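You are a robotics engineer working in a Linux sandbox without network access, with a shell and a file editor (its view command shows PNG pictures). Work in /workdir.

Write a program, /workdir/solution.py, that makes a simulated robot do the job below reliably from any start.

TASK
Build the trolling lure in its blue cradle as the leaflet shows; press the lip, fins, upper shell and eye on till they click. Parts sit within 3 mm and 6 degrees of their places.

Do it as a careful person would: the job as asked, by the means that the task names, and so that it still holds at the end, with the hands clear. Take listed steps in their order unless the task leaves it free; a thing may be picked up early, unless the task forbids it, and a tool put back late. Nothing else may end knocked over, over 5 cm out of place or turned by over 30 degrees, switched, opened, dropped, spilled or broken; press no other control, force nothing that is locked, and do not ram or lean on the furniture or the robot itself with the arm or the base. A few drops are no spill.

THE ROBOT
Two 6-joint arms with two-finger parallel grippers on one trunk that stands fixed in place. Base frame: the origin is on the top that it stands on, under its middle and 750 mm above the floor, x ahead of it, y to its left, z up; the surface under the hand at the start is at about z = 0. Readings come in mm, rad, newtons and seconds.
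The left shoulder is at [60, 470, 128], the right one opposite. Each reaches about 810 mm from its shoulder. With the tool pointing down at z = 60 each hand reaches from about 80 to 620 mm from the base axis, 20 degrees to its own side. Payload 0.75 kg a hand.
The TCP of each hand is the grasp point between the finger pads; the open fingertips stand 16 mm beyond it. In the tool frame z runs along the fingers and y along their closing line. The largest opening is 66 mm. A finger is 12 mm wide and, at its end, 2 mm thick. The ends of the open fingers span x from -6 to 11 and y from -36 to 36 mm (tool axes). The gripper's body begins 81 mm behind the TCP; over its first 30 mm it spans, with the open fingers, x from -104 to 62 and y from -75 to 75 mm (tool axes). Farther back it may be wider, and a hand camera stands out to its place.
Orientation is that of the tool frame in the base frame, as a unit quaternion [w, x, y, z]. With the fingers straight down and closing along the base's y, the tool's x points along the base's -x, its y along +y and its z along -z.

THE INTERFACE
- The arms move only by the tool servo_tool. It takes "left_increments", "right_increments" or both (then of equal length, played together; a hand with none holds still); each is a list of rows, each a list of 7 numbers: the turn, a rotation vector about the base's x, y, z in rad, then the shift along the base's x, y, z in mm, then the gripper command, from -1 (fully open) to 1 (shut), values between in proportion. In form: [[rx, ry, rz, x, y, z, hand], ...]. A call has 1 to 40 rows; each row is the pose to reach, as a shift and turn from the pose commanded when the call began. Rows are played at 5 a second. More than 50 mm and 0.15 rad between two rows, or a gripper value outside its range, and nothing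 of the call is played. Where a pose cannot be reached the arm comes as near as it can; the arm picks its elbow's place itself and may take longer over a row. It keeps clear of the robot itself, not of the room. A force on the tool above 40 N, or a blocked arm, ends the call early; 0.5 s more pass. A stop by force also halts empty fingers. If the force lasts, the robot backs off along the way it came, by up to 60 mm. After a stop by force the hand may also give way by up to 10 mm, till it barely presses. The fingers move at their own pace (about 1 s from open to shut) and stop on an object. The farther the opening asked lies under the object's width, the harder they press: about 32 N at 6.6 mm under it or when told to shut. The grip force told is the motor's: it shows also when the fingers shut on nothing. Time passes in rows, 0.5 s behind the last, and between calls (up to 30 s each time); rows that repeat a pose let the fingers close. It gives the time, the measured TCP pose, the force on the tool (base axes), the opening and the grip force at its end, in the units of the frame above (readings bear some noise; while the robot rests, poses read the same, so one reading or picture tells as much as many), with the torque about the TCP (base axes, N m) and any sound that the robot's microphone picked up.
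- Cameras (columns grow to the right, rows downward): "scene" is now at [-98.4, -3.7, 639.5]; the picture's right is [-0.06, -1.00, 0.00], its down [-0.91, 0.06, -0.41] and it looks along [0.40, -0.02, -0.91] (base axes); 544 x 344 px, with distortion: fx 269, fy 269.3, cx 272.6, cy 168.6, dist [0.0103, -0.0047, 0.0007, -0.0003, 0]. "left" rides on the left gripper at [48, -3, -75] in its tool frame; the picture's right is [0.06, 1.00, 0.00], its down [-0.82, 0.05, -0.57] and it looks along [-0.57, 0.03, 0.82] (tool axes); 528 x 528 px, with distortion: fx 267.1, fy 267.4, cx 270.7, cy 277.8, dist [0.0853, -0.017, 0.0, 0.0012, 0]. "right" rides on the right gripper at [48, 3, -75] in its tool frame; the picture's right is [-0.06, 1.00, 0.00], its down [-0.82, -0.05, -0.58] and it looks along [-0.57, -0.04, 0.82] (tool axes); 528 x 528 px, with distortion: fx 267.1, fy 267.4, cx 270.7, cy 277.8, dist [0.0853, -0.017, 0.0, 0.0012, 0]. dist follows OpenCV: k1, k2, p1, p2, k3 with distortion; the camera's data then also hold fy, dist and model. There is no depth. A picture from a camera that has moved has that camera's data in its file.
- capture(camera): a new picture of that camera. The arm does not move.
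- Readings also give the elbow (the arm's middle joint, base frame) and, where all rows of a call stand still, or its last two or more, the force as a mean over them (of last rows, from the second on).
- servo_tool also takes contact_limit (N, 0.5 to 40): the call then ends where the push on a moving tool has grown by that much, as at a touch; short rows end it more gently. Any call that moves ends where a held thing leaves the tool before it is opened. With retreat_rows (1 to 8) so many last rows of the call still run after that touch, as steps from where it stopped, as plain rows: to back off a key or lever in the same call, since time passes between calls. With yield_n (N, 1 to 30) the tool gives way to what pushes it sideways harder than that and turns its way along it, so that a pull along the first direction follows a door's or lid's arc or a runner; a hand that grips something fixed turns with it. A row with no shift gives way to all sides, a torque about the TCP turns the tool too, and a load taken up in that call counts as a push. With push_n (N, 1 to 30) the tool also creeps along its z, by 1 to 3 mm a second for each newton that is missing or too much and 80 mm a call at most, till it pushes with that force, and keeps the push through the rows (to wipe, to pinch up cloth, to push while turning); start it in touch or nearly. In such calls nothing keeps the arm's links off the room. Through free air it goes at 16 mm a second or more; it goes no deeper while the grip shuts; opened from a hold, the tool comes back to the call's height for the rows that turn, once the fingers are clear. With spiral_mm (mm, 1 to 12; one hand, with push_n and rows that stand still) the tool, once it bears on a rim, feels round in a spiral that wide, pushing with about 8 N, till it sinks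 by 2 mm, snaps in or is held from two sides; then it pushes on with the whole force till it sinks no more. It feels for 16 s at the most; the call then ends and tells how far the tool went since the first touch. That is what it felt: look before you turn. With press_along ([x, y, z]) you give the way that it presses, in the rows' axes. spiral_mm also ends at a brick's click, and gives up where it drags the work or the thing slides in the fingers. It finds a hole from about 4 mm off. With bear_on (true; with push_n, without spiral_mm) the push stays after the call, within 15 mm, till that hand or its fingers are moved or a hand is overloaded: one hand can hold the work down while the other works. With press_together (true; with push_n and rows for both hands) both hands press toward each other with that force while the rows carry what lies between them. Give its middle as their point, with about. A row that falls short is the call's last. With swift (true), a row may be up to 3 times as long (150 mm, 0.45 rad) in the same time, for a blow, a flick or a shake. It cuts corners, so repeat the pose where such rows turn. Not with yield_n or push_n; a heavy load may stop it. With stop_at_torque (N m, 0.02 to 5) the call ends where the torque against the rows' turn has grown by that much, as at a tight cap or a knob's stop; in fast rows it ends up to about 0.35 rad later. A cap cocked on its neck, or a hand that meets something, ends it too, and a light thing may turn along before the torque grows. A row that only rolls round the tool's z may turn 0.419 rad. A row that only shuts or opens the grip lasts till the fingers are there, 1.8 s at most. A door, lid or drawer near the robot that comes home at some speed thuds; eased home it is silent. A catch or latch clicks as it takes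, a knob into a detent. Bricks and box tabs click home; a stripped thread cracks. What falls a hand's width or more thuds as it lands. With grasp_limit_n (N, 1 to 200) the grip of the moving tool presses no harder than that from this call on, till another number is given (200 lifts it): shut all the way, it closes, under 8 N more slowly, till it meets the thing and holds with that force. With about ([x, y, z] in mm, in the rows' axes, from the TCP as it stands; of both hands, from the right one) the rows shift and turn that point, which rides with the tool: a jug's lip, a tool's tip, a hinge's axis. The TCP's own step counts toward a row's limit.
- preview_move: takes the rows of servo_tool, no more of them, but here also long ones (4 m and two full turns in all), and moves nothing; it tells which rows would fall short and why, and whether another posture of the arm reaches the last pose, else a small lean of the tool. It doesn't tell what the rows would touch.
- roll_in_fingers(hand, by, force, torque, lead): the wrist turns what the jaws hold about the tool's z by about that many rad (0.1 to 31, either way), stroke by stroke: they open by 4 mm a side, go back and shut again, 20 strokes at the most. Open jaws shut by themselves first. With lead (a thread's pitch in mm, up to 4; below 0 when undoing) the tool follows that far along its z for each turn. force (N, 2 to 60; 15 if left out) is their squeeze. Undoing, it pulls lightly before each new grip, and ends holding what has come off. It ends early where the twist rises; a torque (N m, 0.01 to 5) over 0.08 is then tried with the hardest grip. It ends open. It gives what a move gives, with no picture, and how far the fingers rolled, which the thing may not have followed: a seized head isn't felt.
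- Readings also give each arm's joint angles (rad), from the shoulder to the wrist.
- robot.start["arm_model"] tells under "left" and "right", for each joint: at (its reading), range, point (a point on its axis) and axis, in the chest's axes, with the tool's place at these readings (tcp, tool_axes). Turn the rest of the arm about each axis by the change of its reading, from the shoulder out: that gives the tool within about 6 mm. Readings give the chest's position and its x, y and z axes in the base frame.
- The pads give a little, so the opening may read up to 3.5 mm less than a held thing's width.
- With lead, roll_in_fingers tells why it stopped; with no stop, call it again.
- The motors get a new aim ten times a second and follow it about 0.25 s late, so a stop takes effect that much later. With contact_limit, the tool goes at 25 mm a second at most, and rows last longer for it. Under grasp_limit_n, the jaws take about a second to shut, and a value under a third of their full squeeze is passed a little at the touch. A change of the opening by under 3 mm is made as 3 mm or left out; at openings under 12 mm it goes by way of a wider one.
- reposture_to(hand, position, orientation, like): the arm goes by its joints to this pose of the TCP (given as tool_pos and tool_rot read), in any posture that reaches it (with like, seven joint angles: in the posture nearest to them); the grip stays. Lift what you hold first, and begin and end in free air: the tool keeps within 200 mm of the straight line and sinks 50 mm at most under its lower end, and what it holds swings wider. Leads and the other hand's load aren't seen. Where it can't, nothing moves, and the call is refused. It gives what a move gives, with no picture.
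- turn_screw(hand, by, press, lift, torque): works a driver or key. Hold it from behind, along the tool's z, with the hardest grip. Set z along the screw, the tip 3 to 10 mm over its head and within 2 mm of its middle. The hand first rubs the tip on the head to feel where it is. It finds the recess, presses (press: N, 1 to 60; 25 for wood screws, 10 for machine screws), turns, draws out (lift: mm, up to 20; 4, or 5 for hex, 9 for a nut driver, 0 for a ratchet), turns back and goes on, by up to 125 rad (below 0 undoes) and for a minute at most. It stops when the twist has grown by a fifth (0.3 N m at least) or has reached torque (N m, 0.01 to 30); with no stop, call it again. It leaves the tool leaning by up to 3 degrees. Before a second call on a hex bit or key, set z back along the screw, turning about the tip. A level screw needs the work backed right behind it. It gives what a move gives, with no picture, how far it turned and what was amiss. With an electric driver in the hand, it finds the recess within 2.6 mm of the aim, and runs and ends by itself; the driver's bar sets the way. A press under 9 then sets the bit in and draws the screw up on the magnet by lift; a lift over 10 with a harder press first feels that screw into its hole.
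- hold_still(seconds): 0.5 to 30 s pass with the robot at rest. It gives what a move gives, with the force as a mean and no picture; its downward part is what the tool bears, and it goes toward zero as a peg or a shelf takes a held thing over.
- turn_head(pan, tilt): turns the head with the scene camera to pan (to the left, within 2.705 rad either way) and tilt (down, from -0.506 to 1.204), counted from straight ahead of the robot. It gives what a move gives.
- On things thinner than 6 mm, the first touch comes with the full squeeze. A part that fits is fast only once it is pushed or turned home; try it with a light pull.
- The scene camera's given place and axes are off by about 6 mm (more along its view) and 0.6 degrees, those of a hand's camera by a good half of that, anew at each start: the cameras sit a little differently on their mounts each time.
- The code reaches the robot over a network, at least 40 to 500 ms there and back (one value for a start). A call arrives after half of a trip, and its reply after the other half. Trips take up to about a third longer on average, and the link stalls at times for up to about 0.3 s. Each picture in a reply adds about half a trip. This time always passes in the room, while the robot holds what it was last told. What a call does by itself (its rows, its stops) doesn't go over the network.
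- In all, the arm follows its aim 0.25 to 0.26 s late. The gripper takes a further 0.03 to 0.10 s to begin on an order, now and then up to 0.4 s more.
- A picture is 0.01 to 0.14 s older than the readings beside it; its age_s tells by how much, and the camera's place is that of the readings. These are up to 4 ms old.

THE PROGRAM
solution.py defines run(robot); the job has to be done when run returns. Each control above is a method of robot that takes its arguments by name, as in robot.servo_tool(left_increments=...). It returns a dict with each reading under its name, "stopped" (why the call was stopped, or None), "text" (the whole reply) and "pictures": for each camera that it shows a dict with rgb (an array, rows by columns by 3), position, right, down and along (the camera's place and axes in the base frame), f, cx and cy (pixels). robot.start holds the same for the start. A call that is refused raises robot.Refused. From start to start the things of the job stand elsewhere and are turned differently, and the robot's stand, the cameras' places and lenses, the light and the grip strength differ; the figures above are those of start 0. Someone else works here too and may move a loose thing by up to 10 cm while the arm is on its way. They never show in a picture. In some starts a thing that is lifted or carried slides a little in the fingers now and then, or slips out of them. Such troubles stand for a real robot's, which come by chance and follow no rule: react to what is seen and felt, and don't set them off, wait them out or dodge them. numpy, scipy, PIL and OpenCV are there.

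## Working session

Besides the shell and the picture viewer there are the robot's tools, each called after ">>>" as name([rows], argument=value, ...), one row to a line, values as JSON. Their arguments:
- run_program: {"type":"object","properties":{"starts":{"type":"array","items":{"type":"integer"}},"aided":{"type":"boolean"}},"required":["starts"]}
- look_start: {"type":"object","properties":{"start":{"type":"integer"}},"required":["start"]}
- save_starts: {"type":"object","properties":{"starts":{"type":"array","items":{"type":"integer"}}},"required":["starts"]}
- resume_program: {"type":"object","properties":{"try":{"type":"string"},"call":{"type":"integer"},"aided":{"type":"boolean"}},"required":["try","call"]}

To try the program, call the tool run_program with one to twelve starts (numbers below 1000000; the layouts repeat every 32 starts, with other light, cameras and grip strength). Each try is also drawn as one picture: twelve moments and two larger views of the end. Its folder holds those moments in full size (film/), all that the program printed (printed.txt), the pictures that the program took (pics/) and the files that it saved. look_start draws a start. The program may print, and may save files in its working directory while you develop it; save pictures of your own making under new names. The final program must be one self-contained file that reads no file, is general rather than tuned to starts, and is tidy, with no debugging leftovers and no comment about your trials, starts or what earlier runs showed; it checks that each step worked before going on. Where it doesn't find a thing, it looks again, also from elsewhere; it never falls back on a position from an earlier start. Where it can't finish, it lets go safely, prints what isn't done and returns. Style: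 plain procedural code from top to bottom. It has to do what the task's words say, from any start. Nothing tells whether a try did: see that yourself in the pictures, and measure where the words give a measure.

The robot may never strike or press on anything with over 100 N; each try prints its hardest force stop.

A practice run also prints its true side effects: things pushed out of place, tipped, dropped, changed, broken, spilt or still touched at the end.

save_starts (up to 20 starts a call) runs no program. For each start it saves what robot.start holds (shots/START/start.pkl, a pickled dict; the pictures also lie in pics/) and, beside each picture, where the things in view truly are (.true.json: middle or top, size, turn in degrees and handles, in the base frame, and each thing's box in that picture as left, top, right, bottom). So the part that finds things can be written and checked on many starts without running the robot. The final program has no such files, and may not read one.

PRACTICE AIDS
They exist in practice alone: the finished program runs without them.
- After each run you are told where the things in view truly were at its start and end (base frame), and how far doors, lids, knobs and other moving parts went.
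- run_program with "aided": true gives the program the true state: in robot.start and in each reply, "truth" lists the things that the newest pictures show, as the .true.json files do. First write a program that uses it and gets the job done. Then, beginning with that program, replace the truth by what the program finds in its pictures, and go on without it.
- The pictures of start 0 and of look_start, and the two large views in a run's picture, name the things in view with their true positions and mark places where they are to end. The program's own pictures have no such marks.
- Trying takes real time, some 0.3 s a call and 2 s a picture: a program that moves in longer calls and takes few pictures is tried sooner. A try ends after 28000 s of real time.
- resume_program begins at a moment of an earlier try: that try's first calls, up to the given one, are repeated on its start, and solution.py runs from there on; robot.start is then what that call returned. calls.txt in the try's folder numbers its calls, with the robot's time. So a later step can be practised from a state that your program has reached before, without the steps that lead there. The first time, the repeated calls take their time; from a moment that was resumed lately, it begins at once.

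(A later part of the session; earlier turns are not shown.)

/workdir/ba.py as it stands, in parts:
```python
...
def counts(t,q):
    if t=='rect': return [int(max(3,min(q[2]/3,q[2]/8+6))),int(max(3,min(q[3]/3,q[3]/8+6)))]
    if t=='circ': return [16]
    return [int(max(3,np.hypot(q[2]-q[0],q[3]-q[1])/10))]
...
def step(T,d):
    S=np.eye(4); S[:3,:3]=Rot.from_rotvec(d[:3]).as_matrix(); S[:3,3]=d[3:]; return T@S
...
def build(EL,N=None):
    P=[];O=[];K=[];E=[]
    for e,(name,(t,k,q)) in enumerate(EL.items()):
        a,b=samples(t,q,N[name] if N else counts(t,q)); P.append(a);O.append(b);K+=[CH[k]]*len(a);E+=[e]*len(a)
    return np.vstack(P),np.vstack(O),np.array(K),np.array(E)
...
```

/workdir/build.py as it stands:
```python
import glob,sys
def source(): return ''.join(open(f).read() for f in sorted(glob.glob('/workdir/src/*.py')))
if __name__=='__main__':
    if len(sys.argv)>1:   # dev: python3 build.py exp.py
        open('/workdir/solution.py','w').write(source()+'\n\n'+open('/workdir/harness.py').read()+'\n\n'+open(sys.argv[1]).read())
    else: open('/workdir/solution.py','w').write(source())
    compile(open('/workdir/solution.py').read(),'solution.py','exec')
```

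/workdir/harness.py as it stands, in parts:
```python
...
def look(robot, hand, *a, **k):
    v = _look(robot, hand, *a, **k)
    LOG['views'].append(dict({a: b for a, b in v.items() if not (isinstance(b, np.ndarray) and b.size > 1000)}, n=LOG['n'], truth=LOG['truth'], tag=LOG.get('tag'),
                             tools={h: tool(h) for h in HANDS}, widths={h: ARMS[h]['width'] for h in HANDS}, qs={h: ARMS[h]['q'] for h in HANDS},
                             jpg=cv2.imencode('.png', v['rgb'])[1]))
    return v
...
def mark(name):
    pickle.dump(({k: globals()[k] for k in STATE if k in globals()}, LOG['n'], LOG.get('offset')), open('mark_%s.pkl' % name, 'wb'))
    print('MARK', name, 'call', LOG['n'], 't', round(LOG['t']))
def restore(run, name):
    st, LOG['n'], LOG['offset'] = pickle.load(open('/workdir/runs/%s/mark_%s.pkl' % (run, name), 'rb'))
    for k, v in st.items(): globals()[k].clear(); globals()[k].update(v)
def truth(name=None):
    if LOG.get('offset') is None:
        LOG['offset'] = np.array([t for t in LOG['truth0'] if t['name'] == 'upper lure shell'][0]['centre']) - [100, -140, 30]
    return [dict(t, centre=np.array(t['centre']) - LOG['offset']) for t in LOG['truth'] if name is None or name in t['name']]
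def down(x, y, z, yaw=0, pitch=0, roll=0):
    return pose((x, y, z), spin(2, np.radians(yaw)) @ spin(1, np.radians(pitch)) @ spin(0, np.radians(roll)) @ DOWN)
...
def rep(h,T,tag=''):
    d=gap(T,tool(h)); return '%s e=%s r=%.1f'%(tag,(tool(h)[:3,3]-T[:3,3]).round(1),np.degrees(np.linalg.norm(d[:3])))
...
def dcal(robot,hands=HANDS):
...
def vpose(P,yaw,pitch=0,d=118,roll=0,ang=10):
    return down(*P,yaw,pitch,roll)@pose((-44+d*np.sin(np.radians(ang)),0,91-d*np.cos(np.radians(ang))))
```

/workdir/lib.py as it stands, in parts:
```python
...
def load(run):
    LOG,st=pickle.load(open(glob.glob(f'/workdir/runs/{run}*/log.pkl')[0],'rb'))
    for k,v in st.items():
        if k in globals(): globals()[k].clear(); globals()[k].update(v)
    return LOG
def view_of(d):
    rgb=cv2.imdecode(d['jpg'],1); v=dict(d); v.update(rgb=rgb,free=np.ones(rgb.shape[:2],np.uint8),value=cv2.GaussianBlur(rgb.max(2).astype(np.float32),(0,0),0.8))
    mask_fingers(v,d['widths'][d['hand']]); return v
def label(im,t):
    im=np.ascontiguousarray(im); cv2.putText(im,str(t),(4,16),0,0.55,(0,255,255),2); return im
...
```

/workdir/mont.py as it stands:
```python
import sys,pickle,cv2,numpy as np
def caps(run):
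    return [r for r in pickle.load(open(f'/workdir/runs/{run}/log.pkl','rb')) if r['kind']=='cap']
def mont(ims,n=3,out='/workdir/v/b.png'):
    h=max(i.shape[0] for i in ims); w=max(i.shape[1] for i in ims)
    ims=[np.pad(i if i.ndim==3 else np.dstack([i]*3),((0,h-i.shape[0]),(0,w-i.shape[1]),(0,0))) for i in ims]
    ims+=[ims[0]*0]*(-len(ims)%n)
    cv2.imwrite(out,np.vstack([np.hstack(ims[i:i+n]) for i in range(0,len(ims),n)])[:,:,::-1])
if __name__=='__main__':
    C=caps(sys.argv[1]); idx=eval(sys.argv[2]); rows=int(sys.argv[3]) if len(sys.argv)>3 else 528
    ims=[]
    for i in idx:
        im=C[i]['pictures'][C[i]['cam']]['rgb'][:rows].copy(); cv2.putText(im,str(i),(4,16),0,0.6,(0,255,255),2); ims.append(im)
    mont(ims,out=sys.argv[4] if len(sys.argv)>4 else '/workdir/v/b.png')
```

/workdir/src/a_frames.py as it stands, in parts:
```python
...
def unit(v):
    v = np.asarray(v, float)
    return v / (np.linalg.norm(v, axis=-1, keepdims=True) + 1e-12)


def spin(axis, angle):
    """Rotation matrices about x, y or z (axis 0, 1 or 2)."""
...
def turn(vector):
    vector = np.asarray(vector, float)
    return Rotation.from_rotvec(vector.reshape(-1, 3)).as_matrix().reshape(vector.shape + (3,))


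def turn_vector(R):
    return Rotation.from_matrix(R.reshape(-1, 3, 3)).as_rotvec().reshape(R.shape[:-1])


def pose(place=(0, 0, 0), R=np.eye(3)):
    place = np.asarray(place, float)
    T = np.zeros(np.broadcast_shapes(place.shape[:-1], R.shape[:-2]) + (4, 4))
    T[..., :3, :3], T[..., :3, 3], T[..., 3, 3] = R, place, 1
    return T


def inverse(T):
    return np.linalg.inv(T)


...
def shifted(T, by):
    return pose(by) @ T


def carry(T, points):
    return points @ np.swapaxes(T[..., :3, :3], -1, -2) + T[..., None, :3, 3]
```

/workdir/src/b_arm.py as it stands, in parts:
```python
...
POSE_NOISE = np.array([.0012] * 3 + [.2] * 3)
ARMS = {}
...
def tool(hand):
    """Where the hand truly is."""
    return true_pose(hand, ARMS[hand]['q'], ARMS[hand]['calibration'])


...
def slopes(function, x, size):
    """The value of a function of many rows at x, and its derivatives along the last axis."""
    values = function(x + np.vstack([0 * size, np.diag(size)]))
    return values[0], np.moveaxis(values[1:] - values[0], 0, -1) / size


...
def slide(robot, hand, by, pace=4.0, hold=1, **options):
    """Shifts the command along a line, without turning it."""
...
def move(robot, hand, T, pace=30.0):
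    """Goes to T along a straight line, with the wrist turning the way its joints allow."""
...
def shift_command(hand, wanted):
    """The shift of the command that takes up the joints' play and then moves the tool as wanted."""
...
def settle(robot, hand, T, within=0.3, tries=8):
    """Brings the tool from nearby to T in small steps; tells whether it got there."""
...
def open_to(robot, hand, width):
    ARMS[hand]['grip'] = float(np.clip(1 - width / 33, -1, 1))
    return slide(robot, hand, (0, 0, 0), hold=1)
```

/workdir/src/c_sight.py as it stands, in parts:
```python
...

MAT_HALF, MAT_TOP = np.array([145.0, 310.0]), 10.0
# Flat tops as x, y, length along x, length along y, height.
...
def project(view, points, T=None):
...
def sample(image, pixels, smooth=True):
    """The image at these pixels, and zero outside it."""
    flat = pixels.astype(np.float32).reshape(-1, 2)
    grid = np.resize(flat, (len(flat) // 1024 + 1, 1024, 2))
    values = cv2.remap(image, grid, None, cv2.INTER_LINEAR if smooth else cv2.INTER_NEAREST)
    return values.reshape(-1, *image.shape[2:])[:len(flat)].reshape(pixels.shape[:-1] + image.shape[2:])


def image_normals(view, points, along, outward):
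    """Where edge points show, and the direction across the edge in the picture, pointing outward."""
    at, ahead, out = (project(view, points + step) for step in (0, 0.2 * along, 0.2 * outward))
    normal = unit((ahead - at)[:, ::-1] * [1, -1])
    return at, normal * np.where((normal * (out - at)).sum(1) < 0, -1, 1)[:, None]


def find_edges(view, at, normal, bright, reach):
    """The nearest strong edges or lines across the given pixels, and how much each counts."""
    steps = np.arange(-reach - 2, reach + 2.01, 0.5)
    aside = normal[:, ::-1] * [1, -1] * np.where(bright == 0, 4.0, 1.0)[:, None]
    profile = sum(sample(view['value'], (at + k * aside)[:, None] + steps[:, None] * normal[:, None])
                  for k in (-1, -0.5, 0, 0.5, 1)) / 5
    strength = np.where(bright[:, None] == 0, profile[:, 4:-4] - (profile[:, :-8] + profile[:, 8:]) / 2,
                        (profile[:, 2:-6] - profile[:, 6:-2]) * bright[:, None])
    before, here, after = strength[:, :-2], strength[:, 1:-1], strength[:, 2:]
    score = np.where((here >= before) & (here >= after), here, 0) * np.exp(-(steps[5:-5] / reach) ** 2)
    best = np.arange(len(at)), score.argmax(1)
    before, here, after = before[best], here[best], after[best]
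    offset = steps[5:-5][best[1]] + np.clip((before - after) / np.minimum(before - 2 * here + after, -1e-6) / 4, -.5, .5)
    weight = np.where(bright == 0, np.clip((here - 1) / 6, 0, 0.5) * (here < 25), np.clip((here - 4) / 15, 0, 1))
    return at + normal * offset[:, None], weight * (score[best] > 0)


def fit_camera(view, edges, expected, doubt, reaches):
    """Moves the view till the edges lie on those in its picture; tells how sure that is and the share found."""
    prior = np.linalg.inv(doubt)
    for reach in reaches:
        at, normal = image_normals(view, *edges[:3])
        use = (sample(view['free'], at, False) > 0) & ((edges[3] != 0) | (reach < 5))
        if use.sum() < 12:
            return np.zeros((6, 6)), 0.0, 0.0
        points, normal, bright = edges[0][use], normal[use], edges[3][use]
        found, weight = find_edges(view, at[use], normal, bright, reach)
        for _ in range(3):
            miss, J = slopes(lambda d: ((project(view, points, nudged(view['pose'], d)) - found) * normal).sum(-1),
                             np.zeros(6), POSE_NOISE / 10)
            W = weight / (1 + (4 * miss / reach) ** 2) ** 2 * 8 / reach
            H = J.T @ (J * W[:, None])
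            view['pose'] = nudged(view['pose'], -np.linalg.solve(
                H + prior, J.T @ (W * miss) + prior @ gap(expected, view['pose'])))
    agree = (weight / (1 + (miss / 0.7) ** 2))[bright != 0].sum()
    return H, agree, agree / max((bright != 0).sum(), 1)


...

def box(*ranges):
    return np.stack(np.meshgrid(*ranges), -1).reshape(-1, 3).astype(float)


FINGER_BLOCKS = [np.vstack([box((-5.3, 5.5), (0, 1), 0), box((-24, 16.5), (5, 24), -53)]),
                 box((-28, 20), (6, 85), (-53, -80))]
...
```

View /workdir/v/b.png

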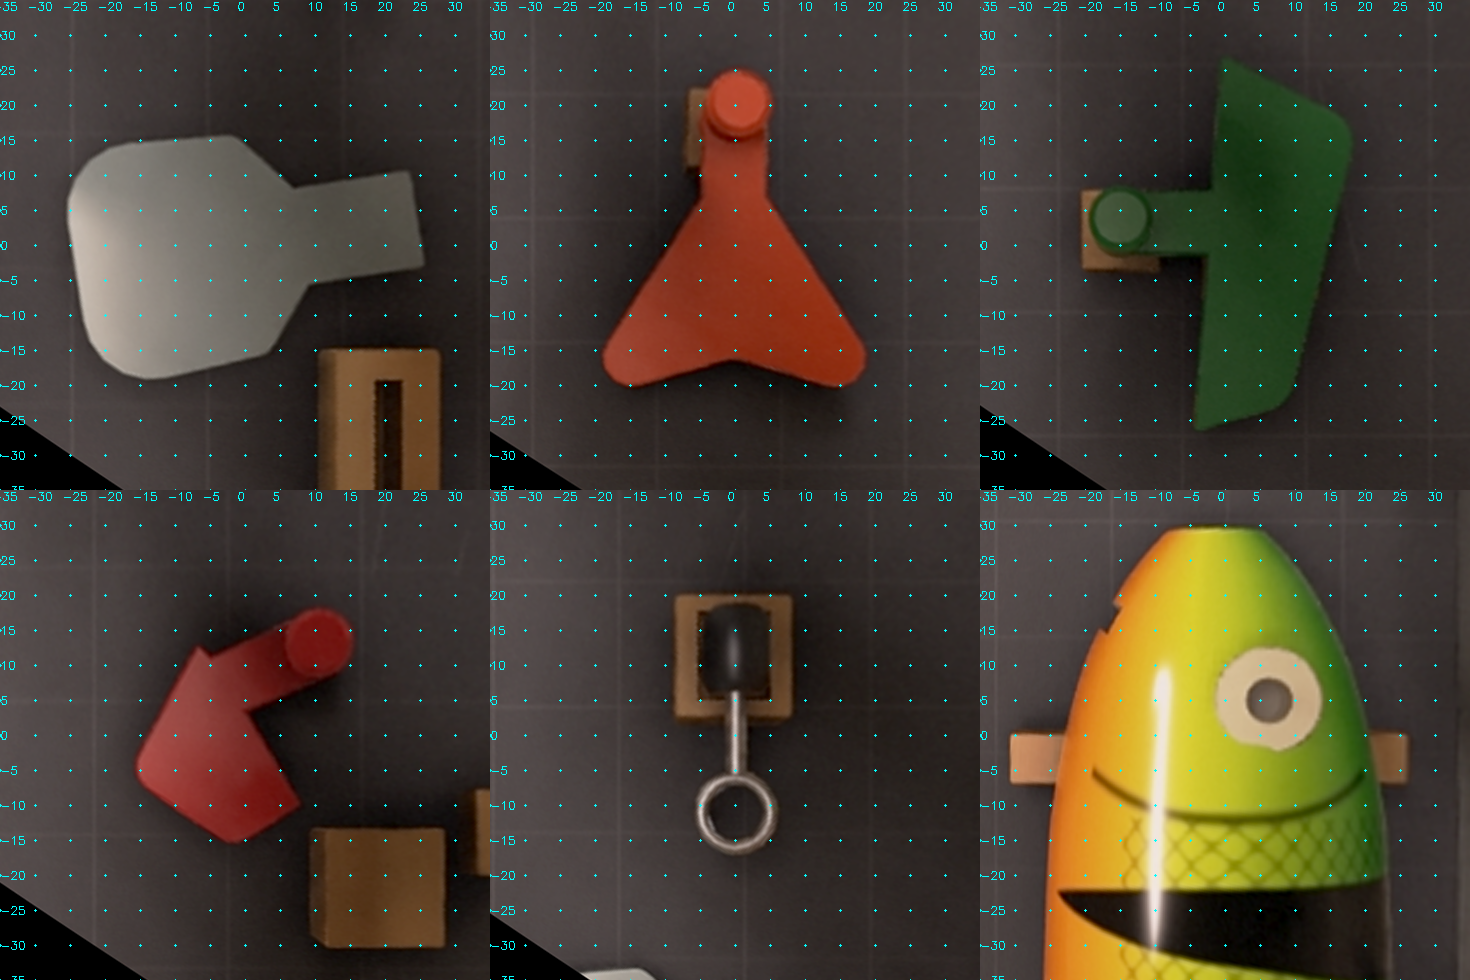

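View /workdir/v/c.png

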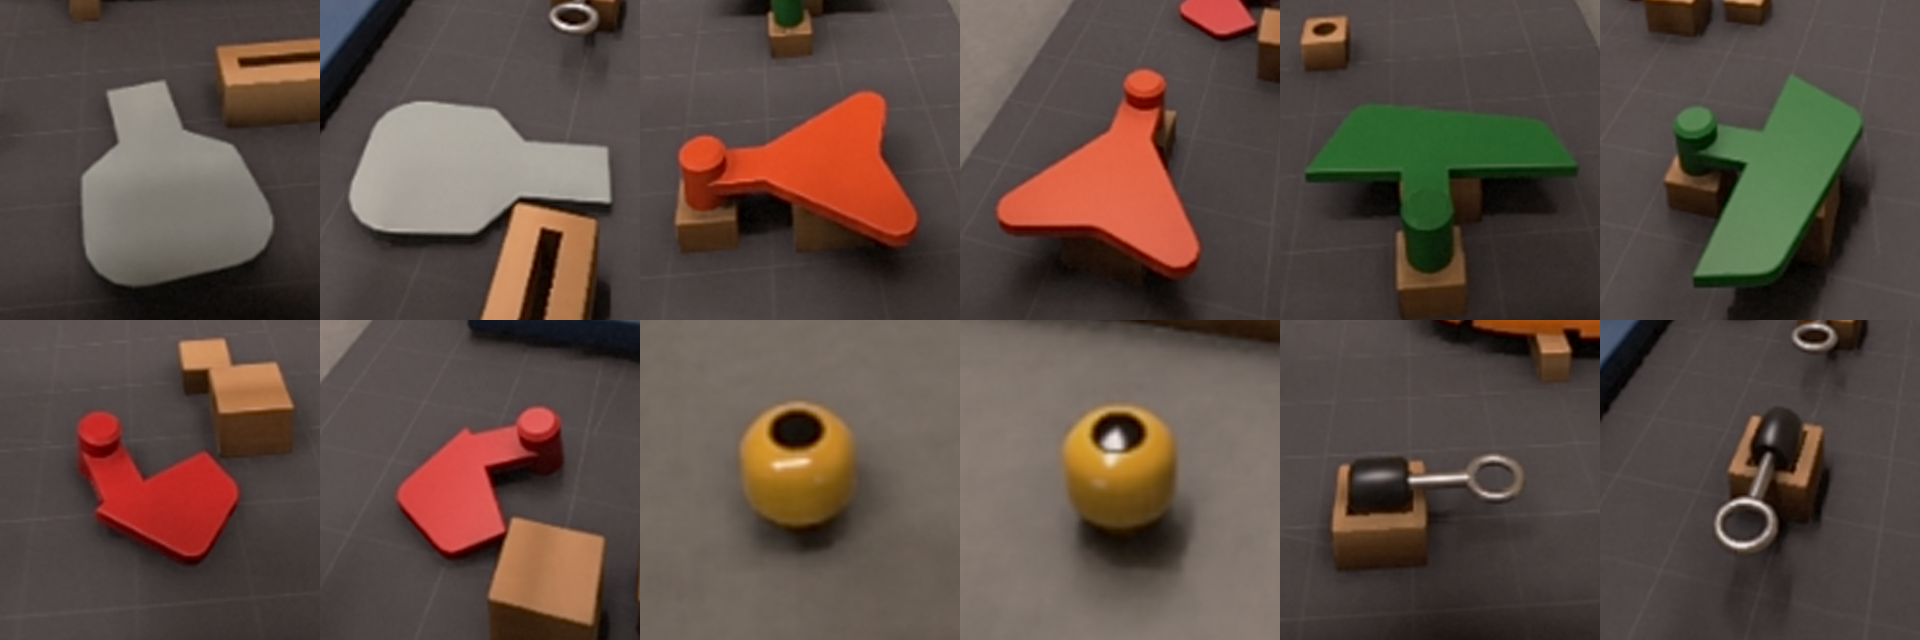

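```bash
cd /workdir
python3 - <<'E'
p='/workdir/src/c_sight.py'; s=open(p).read()
a=s.index('def find_edges'); b=s.index('def fit_camera')
s=s[:a]+'''def find_edges(image, at, normal, bright, reach):
    """The nearest strong edges or lines across the given pixels, and how much each counts."""
    steps = np.arange(-reach - 2.5, reach + 2.51, 0.5)
    aside = normal[:, ::-1] * [1, -1] * np.where(bright == LINE, 4.0, 1.0)[:, None]
    profile = sum(sample(image, (at + k * aside)[:, None] + steps[:, None] * normal[:, None])
                  for k in (-1, -0.5, 0, 0.5, 1)) / 5
    fall, kind = profile[:, 2:-6] - profile[:, 6:-2], bright[:, None]
    strength = np.select([kind == LINE, kind == EITHER],
                         [profile[:, 4:-4] - (profile[:, :-8] + profile[:, 8:]) / 2, np.abs(fall)], fall * kind)
    before, here, after = strength[:, :-2], strength[:, 1:-1], strength[:, 2:]
    score = np.where((here >= before) & (here >= after), here, 0) * np.exp(-(steps[5:-5] / reach) ** 2)
    best = np.arange(len(at)), score.argmax(1)
    before, here, after = before[best], here[best], after[best]
    offset = steps[5:-5][best[1]] + np.clip((before - after) / np.minimum(before - 2 * here + after, -1e-6) / 4, -.5, .5)
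    weight = np.where(bright == LINE, np.clip((here - 1) / 6, 0, 0.5) * (here < 25), np.clip((here - 4) / 15, 0, 1))
    return at + normal * offset[:, None], weight * (score[best] > 0)


'''+s[b:]
s=s.replace("find_edges(view, at[use]","find_edges(view['value'], at[use]").replace("(edges[3] != 0)","(edges[3] != LINE)").replace("[bright != 0]","[bright != LINE]").replace("(bright != 0)","(bright != LINE)")
s=s.replace("""MAT_HALF, MAT_TOP =""","""BRIGHT, DARK, LINE, EITHER = 1, -1, 0, 2      # what an edge has on its inner side
MAT_HALF, MAT_TOP =""")
open(p,'w').write(s)
E
cat > src/d_parts.py <<'E'


# ---------------------------------------------------------------- the parts
#
# A part is a union of convex pieces, given by their corners. The lure's frame lies in the middle of
# the face between its shells, with y toward the nose and x toward the back.

def prism(corners, half):
    return np.array([(x, y, z) for x, y in corners for z in (-half, half)], float)


def lathe(profile, count=20):
    """A body of revolution about z from (radius, height) pairs."""
    angle = np.arange(count) * 2 * np.pi / count
    grow = 2 / (1 + np.cos(np.pi / count))
    return np.vstack([np.c_[grow * r * np.cos(angle), grow * r * np.sin(angle), np.full(count, z)] for r, z in profile])


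def circle(x, y, z, radius, bright):
    angle = np.arange(16) * np.pi / 8
    out = np.c_[np.cos(angle), np.sin(angle), 0 * angle]
    return np.c_[[x, y, z] + radius * out, out, np.full(16, bright)]


def border(corners, z, bright):
    """Edge points round a counter-clockwise polygon."""
    rows = []
    for a, b in zip(np.array(corners, float), np.roll(corners, -1, 0)):
        count = int(np.linalg.norm(b - a) / 4) + 1
        rows += [[*a + (b - a) * (k + 0.5) / count, z, *unit([b[1] - a[1], a[0] - b[0], 0]), bright]
                 for k in range(count)]
    return np.array(rows)


SHELL_WIDTHS = [(-106, 11.2), (-79, 16.5), (-54, 20.8), (-29, 24.3), (-4, 26.3), (21, 27.3), (46, 27), (66, 25.8),
                (81, 22.4), (93, 18), (101, 12.9), (106.2, 8.4)]
SHELL_RIM = [(w, y) for y, w in SHELL_WIDTHS] + [(-w, y) for y, w in SHELL_WIDTHS[::-1]]
DOME = np.array([(w * np.cos(a), y, 0.7 * w * np.sin(a)) for y, w in SHELL_WIDTHS for a in np.linspace(0, np.pi, 17)])
SEATS = {
    'lead': [pose((-10, 40, 0)), pose((-10, 16, 0))],
    'brass': [pose((-9, -8, 0)), pose((-7, -30, 0))],
    'ball': [pose((11, y, 0)) for y in (60, 34, 8)],
    'swivel': [pose((2, 90, 0)), pose((-11, 64, 0), spin(2, np.pi / 2)), pose((-5, -52, 0), spin(2, np.pi / 2))],
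    'lip': [pose((-9, 83, 0), spin(2, np.radians(40)))],
    'belly fin': [pose((-5, -74, 0))], 'back fin': [pose((13, -24, 0))], 'tail fin': [pose((0, -95, 0))],
    'upper shell': [pose()], 'eye': [pose((6, 80, 15))]}
HOLES = {'lead': 6.7, 'brass': 5.7, 'ball': 6.9, 'belly fin': 4.6, 'back fin': 4.6, 'tail fin': 4.6}
PEG = lathe([(3.7, -6), (4.5, -5.2), (4.5, 5.2), (3.7, 6)])
LIP_PADDLE = [(7, 16.5), (15.8, 24.5), (17.4, 36), (17.2, 41), (15, 45.6), (11.5, 48.4), (7, 49.5)]
TAIL_HALF = [(0, -13.3), (4.6, -13.3), (18.3, -33.3), (18.9, -35.5), (17.8, -38.2), (14.8, -39.6), (0, -35.8)]
RED, GREEN, YELLOW, GREY = (1, -1, 0), (-.8, 1.3, -.5), (.5, .5, -1), (.33, .34, .33)
# pieces; the mix of colours that sets the part off, and its side of the outline; edges on its top
SHAPES = {
    'lower shell': ([DOME * [1, 1, -1]], GREY, None, np.vstack(
        [border(SHELL_RIM, 0, BRIGHT)] + [circle(*T[:3, 3], r, DARK) for kind, r in HOLES.items() for T in SEATS[kind]]
        + [border(carry(T, box((-5.3, 5.3), (-6.4, 6.4), 0))[[0, 1, 3, 2], :2], 0, DARK) for T in SEATS['swivel']])),
    'upper shell': ([DOME], GREY, EITHER, circle(6, 80, 15, 3.2, DARK)),
    'lead': ([lathe([(5.7, -11), (6.5, -10.2), (6.5, 10.2), (5.7, 11)])], GREY, EITHER, None),
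    'brass': ([lathe([(4.7, -10), (5.5, -9.2), (5.5, 9.2), (4.7, 10)])], YELLOW, BRIGHT, None),
    'ball': ([lathe([(6.04 * np.sin(a), 6.04 * np.cos(a)) for a in np.linspace(0, np.pi, 11)])], GREY, EITHER, None),
    'swivel': ([lathe([(3.6, -6), (4.7, -4), (5, 0), (4.7, 4), (3.6, 6)]) @ spin(0, np.pi / 2),
                lathe([(1.2, 6), (1.2, 18)], 8) @ spin(0, np.pi / 2),
                lathe([(5, -1), (5.7, -.7), (6, 0), (5.7, .7), (5, 1)]) + [0, 23, 0]], GREY, EITHER, None),
    'lip': ([box((-1.5, 1.5), (0, 17), (-7, 7)),
             np.array([(x, y, side * z) for z, y in LIP_PADDLE for side in (-1, 1) for x in (-1.5, 1.5)])],
            GREY, EITHER, None),
    'belly fin': ([PEG, box((-14.5, 0), (-4.5, 4.5), (-1.5, 1.5)),
                   prism([(-15.5, 7.2), (-11.3, -19.5), (-21.5, -21), (-23.5, -20.1), (-30.4, -8.5), (-30.8, -5.5),
                          (-29.4, -3.4)], 1.5)], RED, BRIGHT, None),
    'back fin': ([PEG, box((0, 14), (-4.5, 4.5), (-1.5, 1.5)),
                  prism([(14.9, 23.7), (30.5, 15.7), (32.5, 13.7), (33.2, 11), (25.3, -22.8), (23.7, -25.6), (21, -27),
                         (10.5, -29.9)], 1.5)], GREEN, BRIGHT, None),
    'tail fin': ([PEG, box((-4.5, 4.5), (-14, 0), (-1.5, 1.5)), prism(TAIL_HALF, 1.5),
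                  prism(TAIL_HALF, 1.5) * [-1, 1, 1]], RED, BRIGHT, None),
    'eye': ([lathe([(6.4, 0), (7, 1), (7, 4.5), (6, 7), (4, 8.5), (0, 9.3)]), lathe([(3, -5), (3, 0)])],
            YELLOW, BRIGHT, None)}


def silhouette(kind, view, T):
    """Points of the part on its outline in a view, with their pixels, outward normals and kinds of edge."""
    pieces, _, bright, marks = SHAPES[kind]
    points, at, normal, hulls, owner = [], [], [], [], []
    for number, piece in enumerate(pieces if bright else []):
        pixels = project(view, carry(T, piece))
        order = cv2.convexHull(pixels.astype(np.float32), returnPoints=False).ravel()
        order = np.append(order, order[0])
        sides = np.diff(pixels[order], axis=0)
        length = np.r_[0, np.cumsum(np.linalg.norm(sides, axis=1))]
        count = int(np.clip(length[-1] / 3, 12, 120))
        walk = np.interp((np.arange(count) + 0.5) / count * length[-1], length, np.arange(len(length)))
        side, share = walk.astype(int), (walk % 1)[:, None]
        outward = unit(sides[:, ::-1] * [1, -1])
        points.append(piece[order[side]] * (1 - share) + piece[order[side + 1]] * share)
        normal.append(outward[side])
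        owner.append(np.full(count, number))
        hulls.append((outward, (outward * pixels[order[:-1]]).sum(1)))
    rows = np.zeros((0, 8))
    if bright:
        points, normal, owner = np.vstack(points), np.vstack(normal), np.concatenate(owner)
        at = project(view, carry(T, points))
        shown = np.all([((at + 1.5 * normal) @ outward.T - level).max(1) > 0 for outward, level in hulls], axis=0)
        rows = np.c_[points, at, normal, np.full(len(at), bright)][shown]
    if marks is not None and unit(view['pose'][:3, 3] - T[:3, 3]) @ T[:3, 2] > 0.25:
        outward = marks[:, 3:6] @ T[:3, :3].T
        at, normal = image_normals(view, carry(T, marks[:, :3]), np.cross(T[:3, 2], outward), outward)
        rows = np.vstack([rows, np.c_[marks[:, :3], at, normal, marks[:, 6]]])
    rows = rows[sample(view['free'], rows[:, 3:5], False) > 0]
    return rows[:, :3], rows[:, 3:5], rows[:, 5:7], rows[:, 7]


def tinted(view, tint):
    if tint not in view:
        view[tint] = cv2.GaussianBlur(view['rgb'] @ np.array(tint, np.float32), (0, 0), 0.7)
    return view[tint]


def fit_part(kind, views, T, spread, reaches=(6, 4, 3, 2, 2), expected=None):
    """The part's pose that best fits its edges in the views, and the share of them that was found.

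    spread tells how far it may be from the expected pose: about and along the mat's axes, or as a covariance."""
    expected = T if expected is None else expected
    prior = np.linalg.inv(np.diag(np.square(spread)) if np.ndim(spread) == 1 else spread)
    share = 0.0
    for reach in reaches:
        terms = []
        for view in views:
            points, at, normal, bright = silhouette(kind, view, T)
            if len(points) > 3:
                terms.append((view, points, normal, *find_edges(tinted(view, SHAPES[kind][1]), at, normal, bright, reach)))
        if not terms:
            return T, 0.0
        weight = np.concatenate([term[4] for term in terms])
        for _ in range(2):
            miss, J = slopes(lambda d: np.hstack([
                ((project(view, carry(displaced(T, d), points)) - found) * normal).sum(-1)
                for view, points, normal, found, _ in terms]), np.zeros(6), POSE_NOISE / 10)
            W = weight / (1 + (3 * miss / reach) ** 2) ** 2 * 4 / reach ** 2
            T = displaced(T, -np.linalg.solve(J.T @ (J * W[:, None]) + prior,
                                              J.T @ (W * miss) + prior @ displacement(expected, T)))
        share = (weight / (1 + (miss / 0.9) ** 2)).mean()
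    return T, share
E
cat >> src/a_frames.py <<'E'


def displaced(T, step):
    """T turned about its own origin by step[:3] and shifted by step[3:], both in the outer axes."""
    return pose(T[..., :3, 3] + step[..., 3:], turn(step[..., :3]) @ T[..., :3, :3])


def displacement(A, B):
    return np.concatenate([turn_vector(B[..., :3, :3] @ inverse(A[..., :3, :3])), B[..., :3, 3] - A[..., :3, 3]], -1)


def box(*ranges):
    return np.stack(np.meshgrid(*ranges), -1).reshape(-1, 3).astype(float)
E
python3 - <<'E'
p='/workdir/src/c_sight.py'; s=open(p).read()
s=s.replace('''def box(*ranges):
    return np.stack(np.meshgrid(*ranges), -1).reshape(-1, 3).astype(float)


''',''); open(p,'w').write(s)
E
cat >> lib.py <<'E'
def crop(v,kind,T,r=None,size=300,gamma=.7,also=()):
    P=np.vstack(SHAPES[kind][0]); uv=project(v,carry(T,P)); c=(uv.max(0)+uv.min(0))/2; r=r or max((uv.max(0)-uv.min(0)).max()*.62,22); s=size/2/r
    im=cv2.warpAffine((255*(v['rgb']/255.)**gamma).astype(np.uint8),np.array([[s,0,size/2-s*c[0]],[0,s,size/2-s*c[1]]]),(size,size),flags=cv2.INTER_CUBIC)
    for k,TT,col in [(kind,T,(0,255,255))]+[(a,b,(255,0,255)) for a,b in also]:
        for u in silhouette(k,v,TT)[1]: cv2.circle(im,tuple(((u-c)*s+size/2).round().astype(int).clip(-999,999)),1,col,-1)
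    return im
def ps(T): return '%s r%s'%(T[:3,3].round(1),np.degrees(turn_vector(T[:3,:3])).round(1))
E
cat > t3.py <<'E'
from lib import *
L=load('013_start13'); V=[view_of(d) for d in L['views'] if d['tag']]
top=lambda n:[v for v in V if v['tag']==n]; ims=[]; R=lambda a:spin(2,np.radians(a))
for kind,tag,T in (('lip','diving lip',pose((34.5,-83.3,11.5),R(99)@spin(1,np.pi/2))),('tail fin',0,pose((-105,-237.7,24))),('back fin',0,pose((-45,-257.6,24))),('belly fin',0,pose((-82.7,-163.4,16),R(24)@spin(1,-.15))),('eye','lure eye',pose((-1,-349,5))),('swivel',0,pose((22,-24,23),R(180)))):
    vs=top(tag or kind); t=time.time(); T,sh=fit_part(kind,vs,T,[.1]*3+[2]*3); print(kind,ps(T),round(sh,2),round(time.time()-t,2)); ims+=[crop(v,kind,T) for v in vs]
mont(ims,6)
E
python3 t3.py
```

```text
lip [ 34.6 -83.   11.6] r[-75.8  64.6  76. ] 0.67 0.02
tail fin [-105.1 -237.4   24.2] r[-0.4  1.  -0. ] 0.7 0.02
back fin [ -45.  -257.7   24.4] r[0.2 0.8 0.4] 0.59 0.02
belly fin [ -83.  -163.2   16.5] r[ 4.2 -5.5 24.7] 0.63 0.02
eye [  -0.8 -348.9    6.4] r[ 1.2 -0.5  0.5] 0.81 0.01
swivel [ 22.1 -23.8  22.4] r[ -10.    -1.8 -178.7] 0.54 0.02
```

View /workdir/v/b.png

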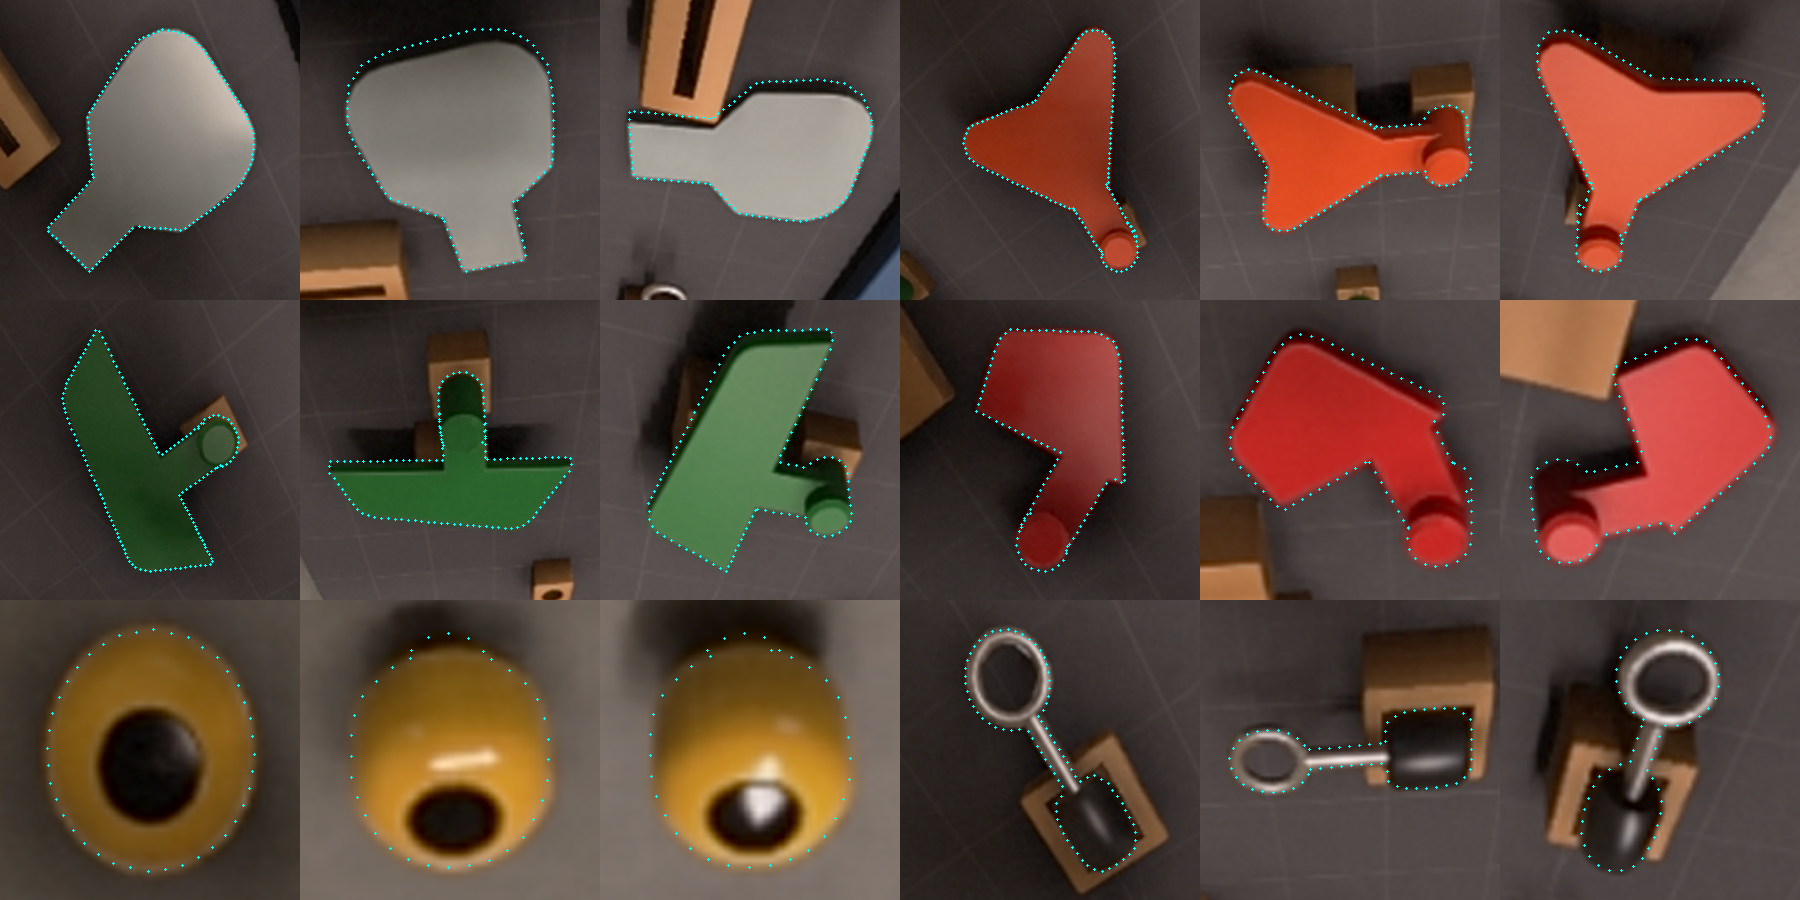

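```bash
cd /workdir && cat >> harness.py <<'E'
def txt(r,h):
    skip=('left_','right_','left j','right j','chest','head','t:','truth')
    return 'w%.1f g%.0f F%s | '%(r[h+'_gripper_width'],r[h+'_grasp_force'],np.round(r[h+'_ft_force']))+' '.join(l for l in r['text'].split('\n') if not l.startswith(skip))[:420]
def step_to(robot,h,P,hold=0,**k):
    return slide(robot,h,shift_command(h,np.asarray(P)-tool(h)[:3,3]),hold=hold,**k)
def descend(robot,h,T,heights=(12,6,2.5,0)):
    for z in heights: r=step_to(robot,h,T[:3,3]+[0,0,z])
    return r
def travel(robot,h,T,z=75):
    if tool(h)[2,3]<z-8: step_to(robot,h,[*tool(h)[:2,3],z])
    U=T.copy(); U[2,3]=max(z,T[2,3]); move(robot,h,U)
def grip(robot,h,force=200):
    ARMS[h]['grip']=1.0
    return slide(robot,h,(0,0,0),hold=3,grasp_limit_n=force)
def ps(T): return '%s r%s'%(T[:3,3].round(1),np.degrees(turn_vector(T[:3,:3])).round(1))
def tt(name): return ['%s y%d t%d'%(t['centre'].astype(int),t['yaw'],t['tilt']) for t in truth(name)]
WORLD=globals().get('WORLD',{})
E
cat > exp.py <<'E'
def experiment(robot):
    dcal(robot); h='left'
    S=pose((100.15,129,34.1)); G=down(0,6,-6,-90)
    travel(robot,h,shifted(S@G,(0,0,40))); move(robot,h,shifted(S@G,(0,0,35))); v=look(robot,h)
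    S,sh=fit_part('lower shell',[v],S,[.02,.02,.05,2,2,.5]); print('shell',ps(S),sh)
    move(robot,h,shifted(S@G,(0,0,20))); descend(robot,h,S@G); print(rep(h,S@G))
    print(txt(grip(robot,h),h),rep(h,S@G)); H=inverse(tool(h))@S
    step_to(robot,h,tool(h)[:3,3]+[0,0,45],hold=1); v=look(robot,h)
    S2,sh=fit_part('lower shell',[v],tool(h)@H,[.05,.05,.05,2,2,2]); print('held',ps(S2),sh,displacement(tool(h)@H,S2)*[57,57,57,1,1,1],tt('lower'))
    H=inverse(tool(h))@S2; C=pose((-72,2,42)); T=C@inverse(H)
    travel(robot,h,shifted(T,(0,0,35))); move(robot,h,shifted(T,(0,0,27))); settle(robot,h,shifted(T,(0,0,22))); v=look(robot,h)
    S2,sh=fit_part('lower shell',[v],tool(h)@H,[.05,.05,.05,2,2,2]); print('held',ps(S2),sh,displacement(tool(h)@H,S2)*[57,57,57,1,1,1])
    H=inverse(tool(h))@S2; T=C@inverse(H)
    for z in (16,10,6,3,1.5,0,-1.5,-3):
        r=step_to(robot,h,T[:3,3]+[0,0,z]); print(z,ps(tool(h)@H),txt(r,h))
        if (tool(h)@H)[2,3]-42>z+2: break
    print(txt(open_to(robot,h,66),h),ps(tool(h)@H)); step_to(robot,h,tool(h)[:3,3]+[0,0,45],hold=1); v=look(robot,h)
    move(robot,h,down(-90,0,80,-20)); v2=look(robot,h)
    C,sh=fit_part('lower shell',[v,v2],C,[.05,.05,.05,3,3,3],(10,8,6,4,3,2,2)); print('cradle',ps(C),sh,tt('lower'))
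    WORLD['lure']=C; mark('shell')
    robot.capture(camera='scene')
    W=pose(truth('lead')[0]['centre']); G=down(0,0,3,-90)
    open_to(robot,h,30); travel(robot,h,vpose(W[:3,3],-30,0,130)); v1=look(robot,h); move(robot,h,shifted(W@G,(0,0,30))); v2=look(robot,h)
    W,sh=fit_part('lead',[v1,v2],W,[.01,.01,.01,2,2,.3]); print('lead',ps(W),sh)
    descend(robot,h,W@G,(20,12,6,2.5,0)); print(rep(h,W@G)); print(txt(grip(robot,h),h),rep(h,W@G)); H=inverse(tool(h))@W
    step_to(robot,h,tool(h)[:3,3]+[0,0,45],hold=1); v=look(robot,h)
    T=C@SEATS['lead'][0]@inverse(H)
    travel(robot,h,shifted(T,(0,0,35))); move(robot,h,shifted(T,(0,0,20))); settle(robot,h,shifted(T,(0,0,14))); v=look(robot,h)
    W2,sh=fit_part('lead',[v],tool(h)@H,[.05,.05,.05,1,1,1]); print('held',ps(W2),sh,displacement(tool(h)@H,W2)*[57,57,57,1,1,1])
    mark('lead')
E
python3 build.py exp.py
```

```text
(no output)
```

>>> run_program(starts=[4], aided=true)

```text
start 4: the program ran to its end; ended at 187 s after 96 calls; force stops 0; side effects: lure slug2 is still touched; picture: runs/014_start4/film.png
truly, at the start (base frame, mm): lower lure shell middle [318.0, 129.0, 24.0], turned -90.0 degrees; lead ballast weight middle [300.0, 257.0, 21.0], turned 109.0 degrees; lead ballast weight middle [138.0, 299.0, 21.0], turned -150.0 degrees; brass ballast weight middle [197.0, 195.0, 20.0], turned 141.0 degrees; brass ballast weight middle [81.0, 162.0, 20.0], turned -64.0 degrees; rattle ball middle [270.0, 148.0, 16.0], turned -160.0 degrees; rattle ball middle [371.0, -59.0, 6.0], turned -145.0 degrees; hook swivel middle [240.0, 88.0, 23.0], turned -90.0 degrees; hook swivel middle [240.0, 26.0, 23.0], turned -90.0 degrees; hook swivel middle [240.0, -36.0, 23.0], turned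 -90.0 degrees; diving lip middle [246.0, -133.0, 31.0], turned -130.0 degrees; tail fin middle [137.0, -259.0, 14.0], turned -82.0 degrees; back fin middle [237.0, -316.0, 9.0], turned -174.0 degrees; belly fin middle [66.0, -97.0, 9.0], turned -144.0 degrees; upper lure shell middle [318.0, -140.0, 30.0], turned -90.0 degrees; lure eye middle [308.0, -289.0, 17.0], turned -43.0 degrees
truly, at the end (base frame, mm): lower lure shell middle [147.0, 2.0, 35.0], turned -90.0 degrees; lead ballast weight middle [132.0, 41.0, 57.0], turned -150.0 degrees; brass ballast weight middle [81.0, 162.0, 20.0], turned -64.0 degrees; hook swivel middle [240.0, 88.0, 23.0], turned -90.0 degrees; hook swivel middle [240.0, 26.0, 23.0], turned -90.0 degrees; hook swivel middle [240.0, -36.0, 23.0], turned -90.0 degrees; diving lip middle [246.0, -133.0, 31.0], turned -130.0 degrees; tail fin middle [137.0, -259.0, 14.0], turned -82.0 degrees; back fin middle [237.0, -316.0, 9.0], turned -174.0 degrees; belly fin middle [66.0, -97.0, 9.0], turned -144.0 degrees; upper lure shell middle [318.0, -140.0, 30.0], turned -90.0 degrees; lure eye middle [308.0, -289.0, 17.0], turned -43.0 degrees; lure cradle middle [146.0, 3.0, 26.0], turned -90.0 degrees; lure work board middle [218.0, 0.0, 15.0], turned -90.0 degrees; leaflet middle [490.0, 41.0, 133.0], turned -89.0 degrees; paint box middle [299.0, -690.0, 8.0], turned -175.0 degrees
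left [0.95 0.83] [-6.7 -4.   0.1  0.9  0.9  0.1  0.7  1.7 -0. ] [0.2  0.17 0.19 0.19 0.21 0.4 ]
right [0.89 0.84] [-6.2 -1.4  4.9 -1.   3.1 -3.9 -0.1  0.8 -0.1] [0.21 0.17 0.2  0.2  0.21 0.44]
MARK cal call 38 t 93
shell [100.2 129.1  33.7] r[-0.1 -0.1 -0. ] 0.8752083642150246
 e=[ 1.2 -0.6  0.3] r=1.4
w51.4 g34 F[ 3. -1. -0.] |   e=[ 2.3 -0.6 -0.1] r=1.2
held [100.  128.2  73. ] r[ 1.8  1.7 -0.1] 0.8198611534687105 [-0.02  0.19  0.05 -0.26  0.07  0.56] ['[100 128  64] y-90 t3']
held [-71.6   2.8  61.6] r[ 0.2 -3.7 -0.3] 0.7962418476963246 [-0.01 -3.7  -0.01  0.11  0.58 -0.91]
16 [-71.1   0.2  58.8] r[-0.6 -3.9 -0.1] w51.4 g32 F[ 1. -2.  2.] | 
10 [-72.5   3.3  50.4] r[-0.6 -3.9 -0.1] w51.4 g32 F[ 1. -2.  0.] | 
6 [-72.9   3.7  47.6] r[-0.3 -3.9 -0.2] w51.4 g32 F[-0.  3.  3.] | 
3 [-72.    1.6  44.9] r[-0.1 -3.9  0. ] w51.4 g32 F[-0.  8.  3.] | 
1.5 [-72.    1.5  44.9] r[-0.1 -3.9  0. ] w51.4 g32 F[2. 2. 7.] | 
0 [-72.    1.5  44.9] r[-0.2 -4.   0. ] w51.4 g32 F[ 0.  2. 14.] | 
w66.1 g0 F[ 2. -2.  0.] |  [-72.2   1.3  44.8] r[-0.2 -3.9  0. ]
cradle [-72.    1.6  45. ] r[ 0.1 -4.2 -0. ] 0.8839343174236831 ['[-71   2  35] y-90 t4']
MARK shell call 72 t 148
lead [-80.7 300.   21. ] r[-0. -0.  0.] 0.3079024051619547
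 e=[-1.2  2.4 -1.3] r=1.5
w11.5 g33 F[-1.  2.  0.] |   e=[-1.3  1.9 -1.1] r=1.6
held [-82.   41.9  58.4] r[ 1.2 -4.1 -0.5] 0.1499329792011604 [ 0.58  0.17 -0.03 -0.2   0.28 -0.09]
MARK lead call 96 t 186
calls 96 pics 25 sim t 186 real 159 cpu 2
```

```bash
cd /workdir && python3 - <<'E'
from lib import *
L=load('014_start4'); V=[view_of(d) for d in L['views'][-9:]]
mont([label(v['rgb'][:400].copy(),'%d s%.2f'%(v['n'],v['share'])) for v in V[1:]],4)
E
```

```text
(no output)
```

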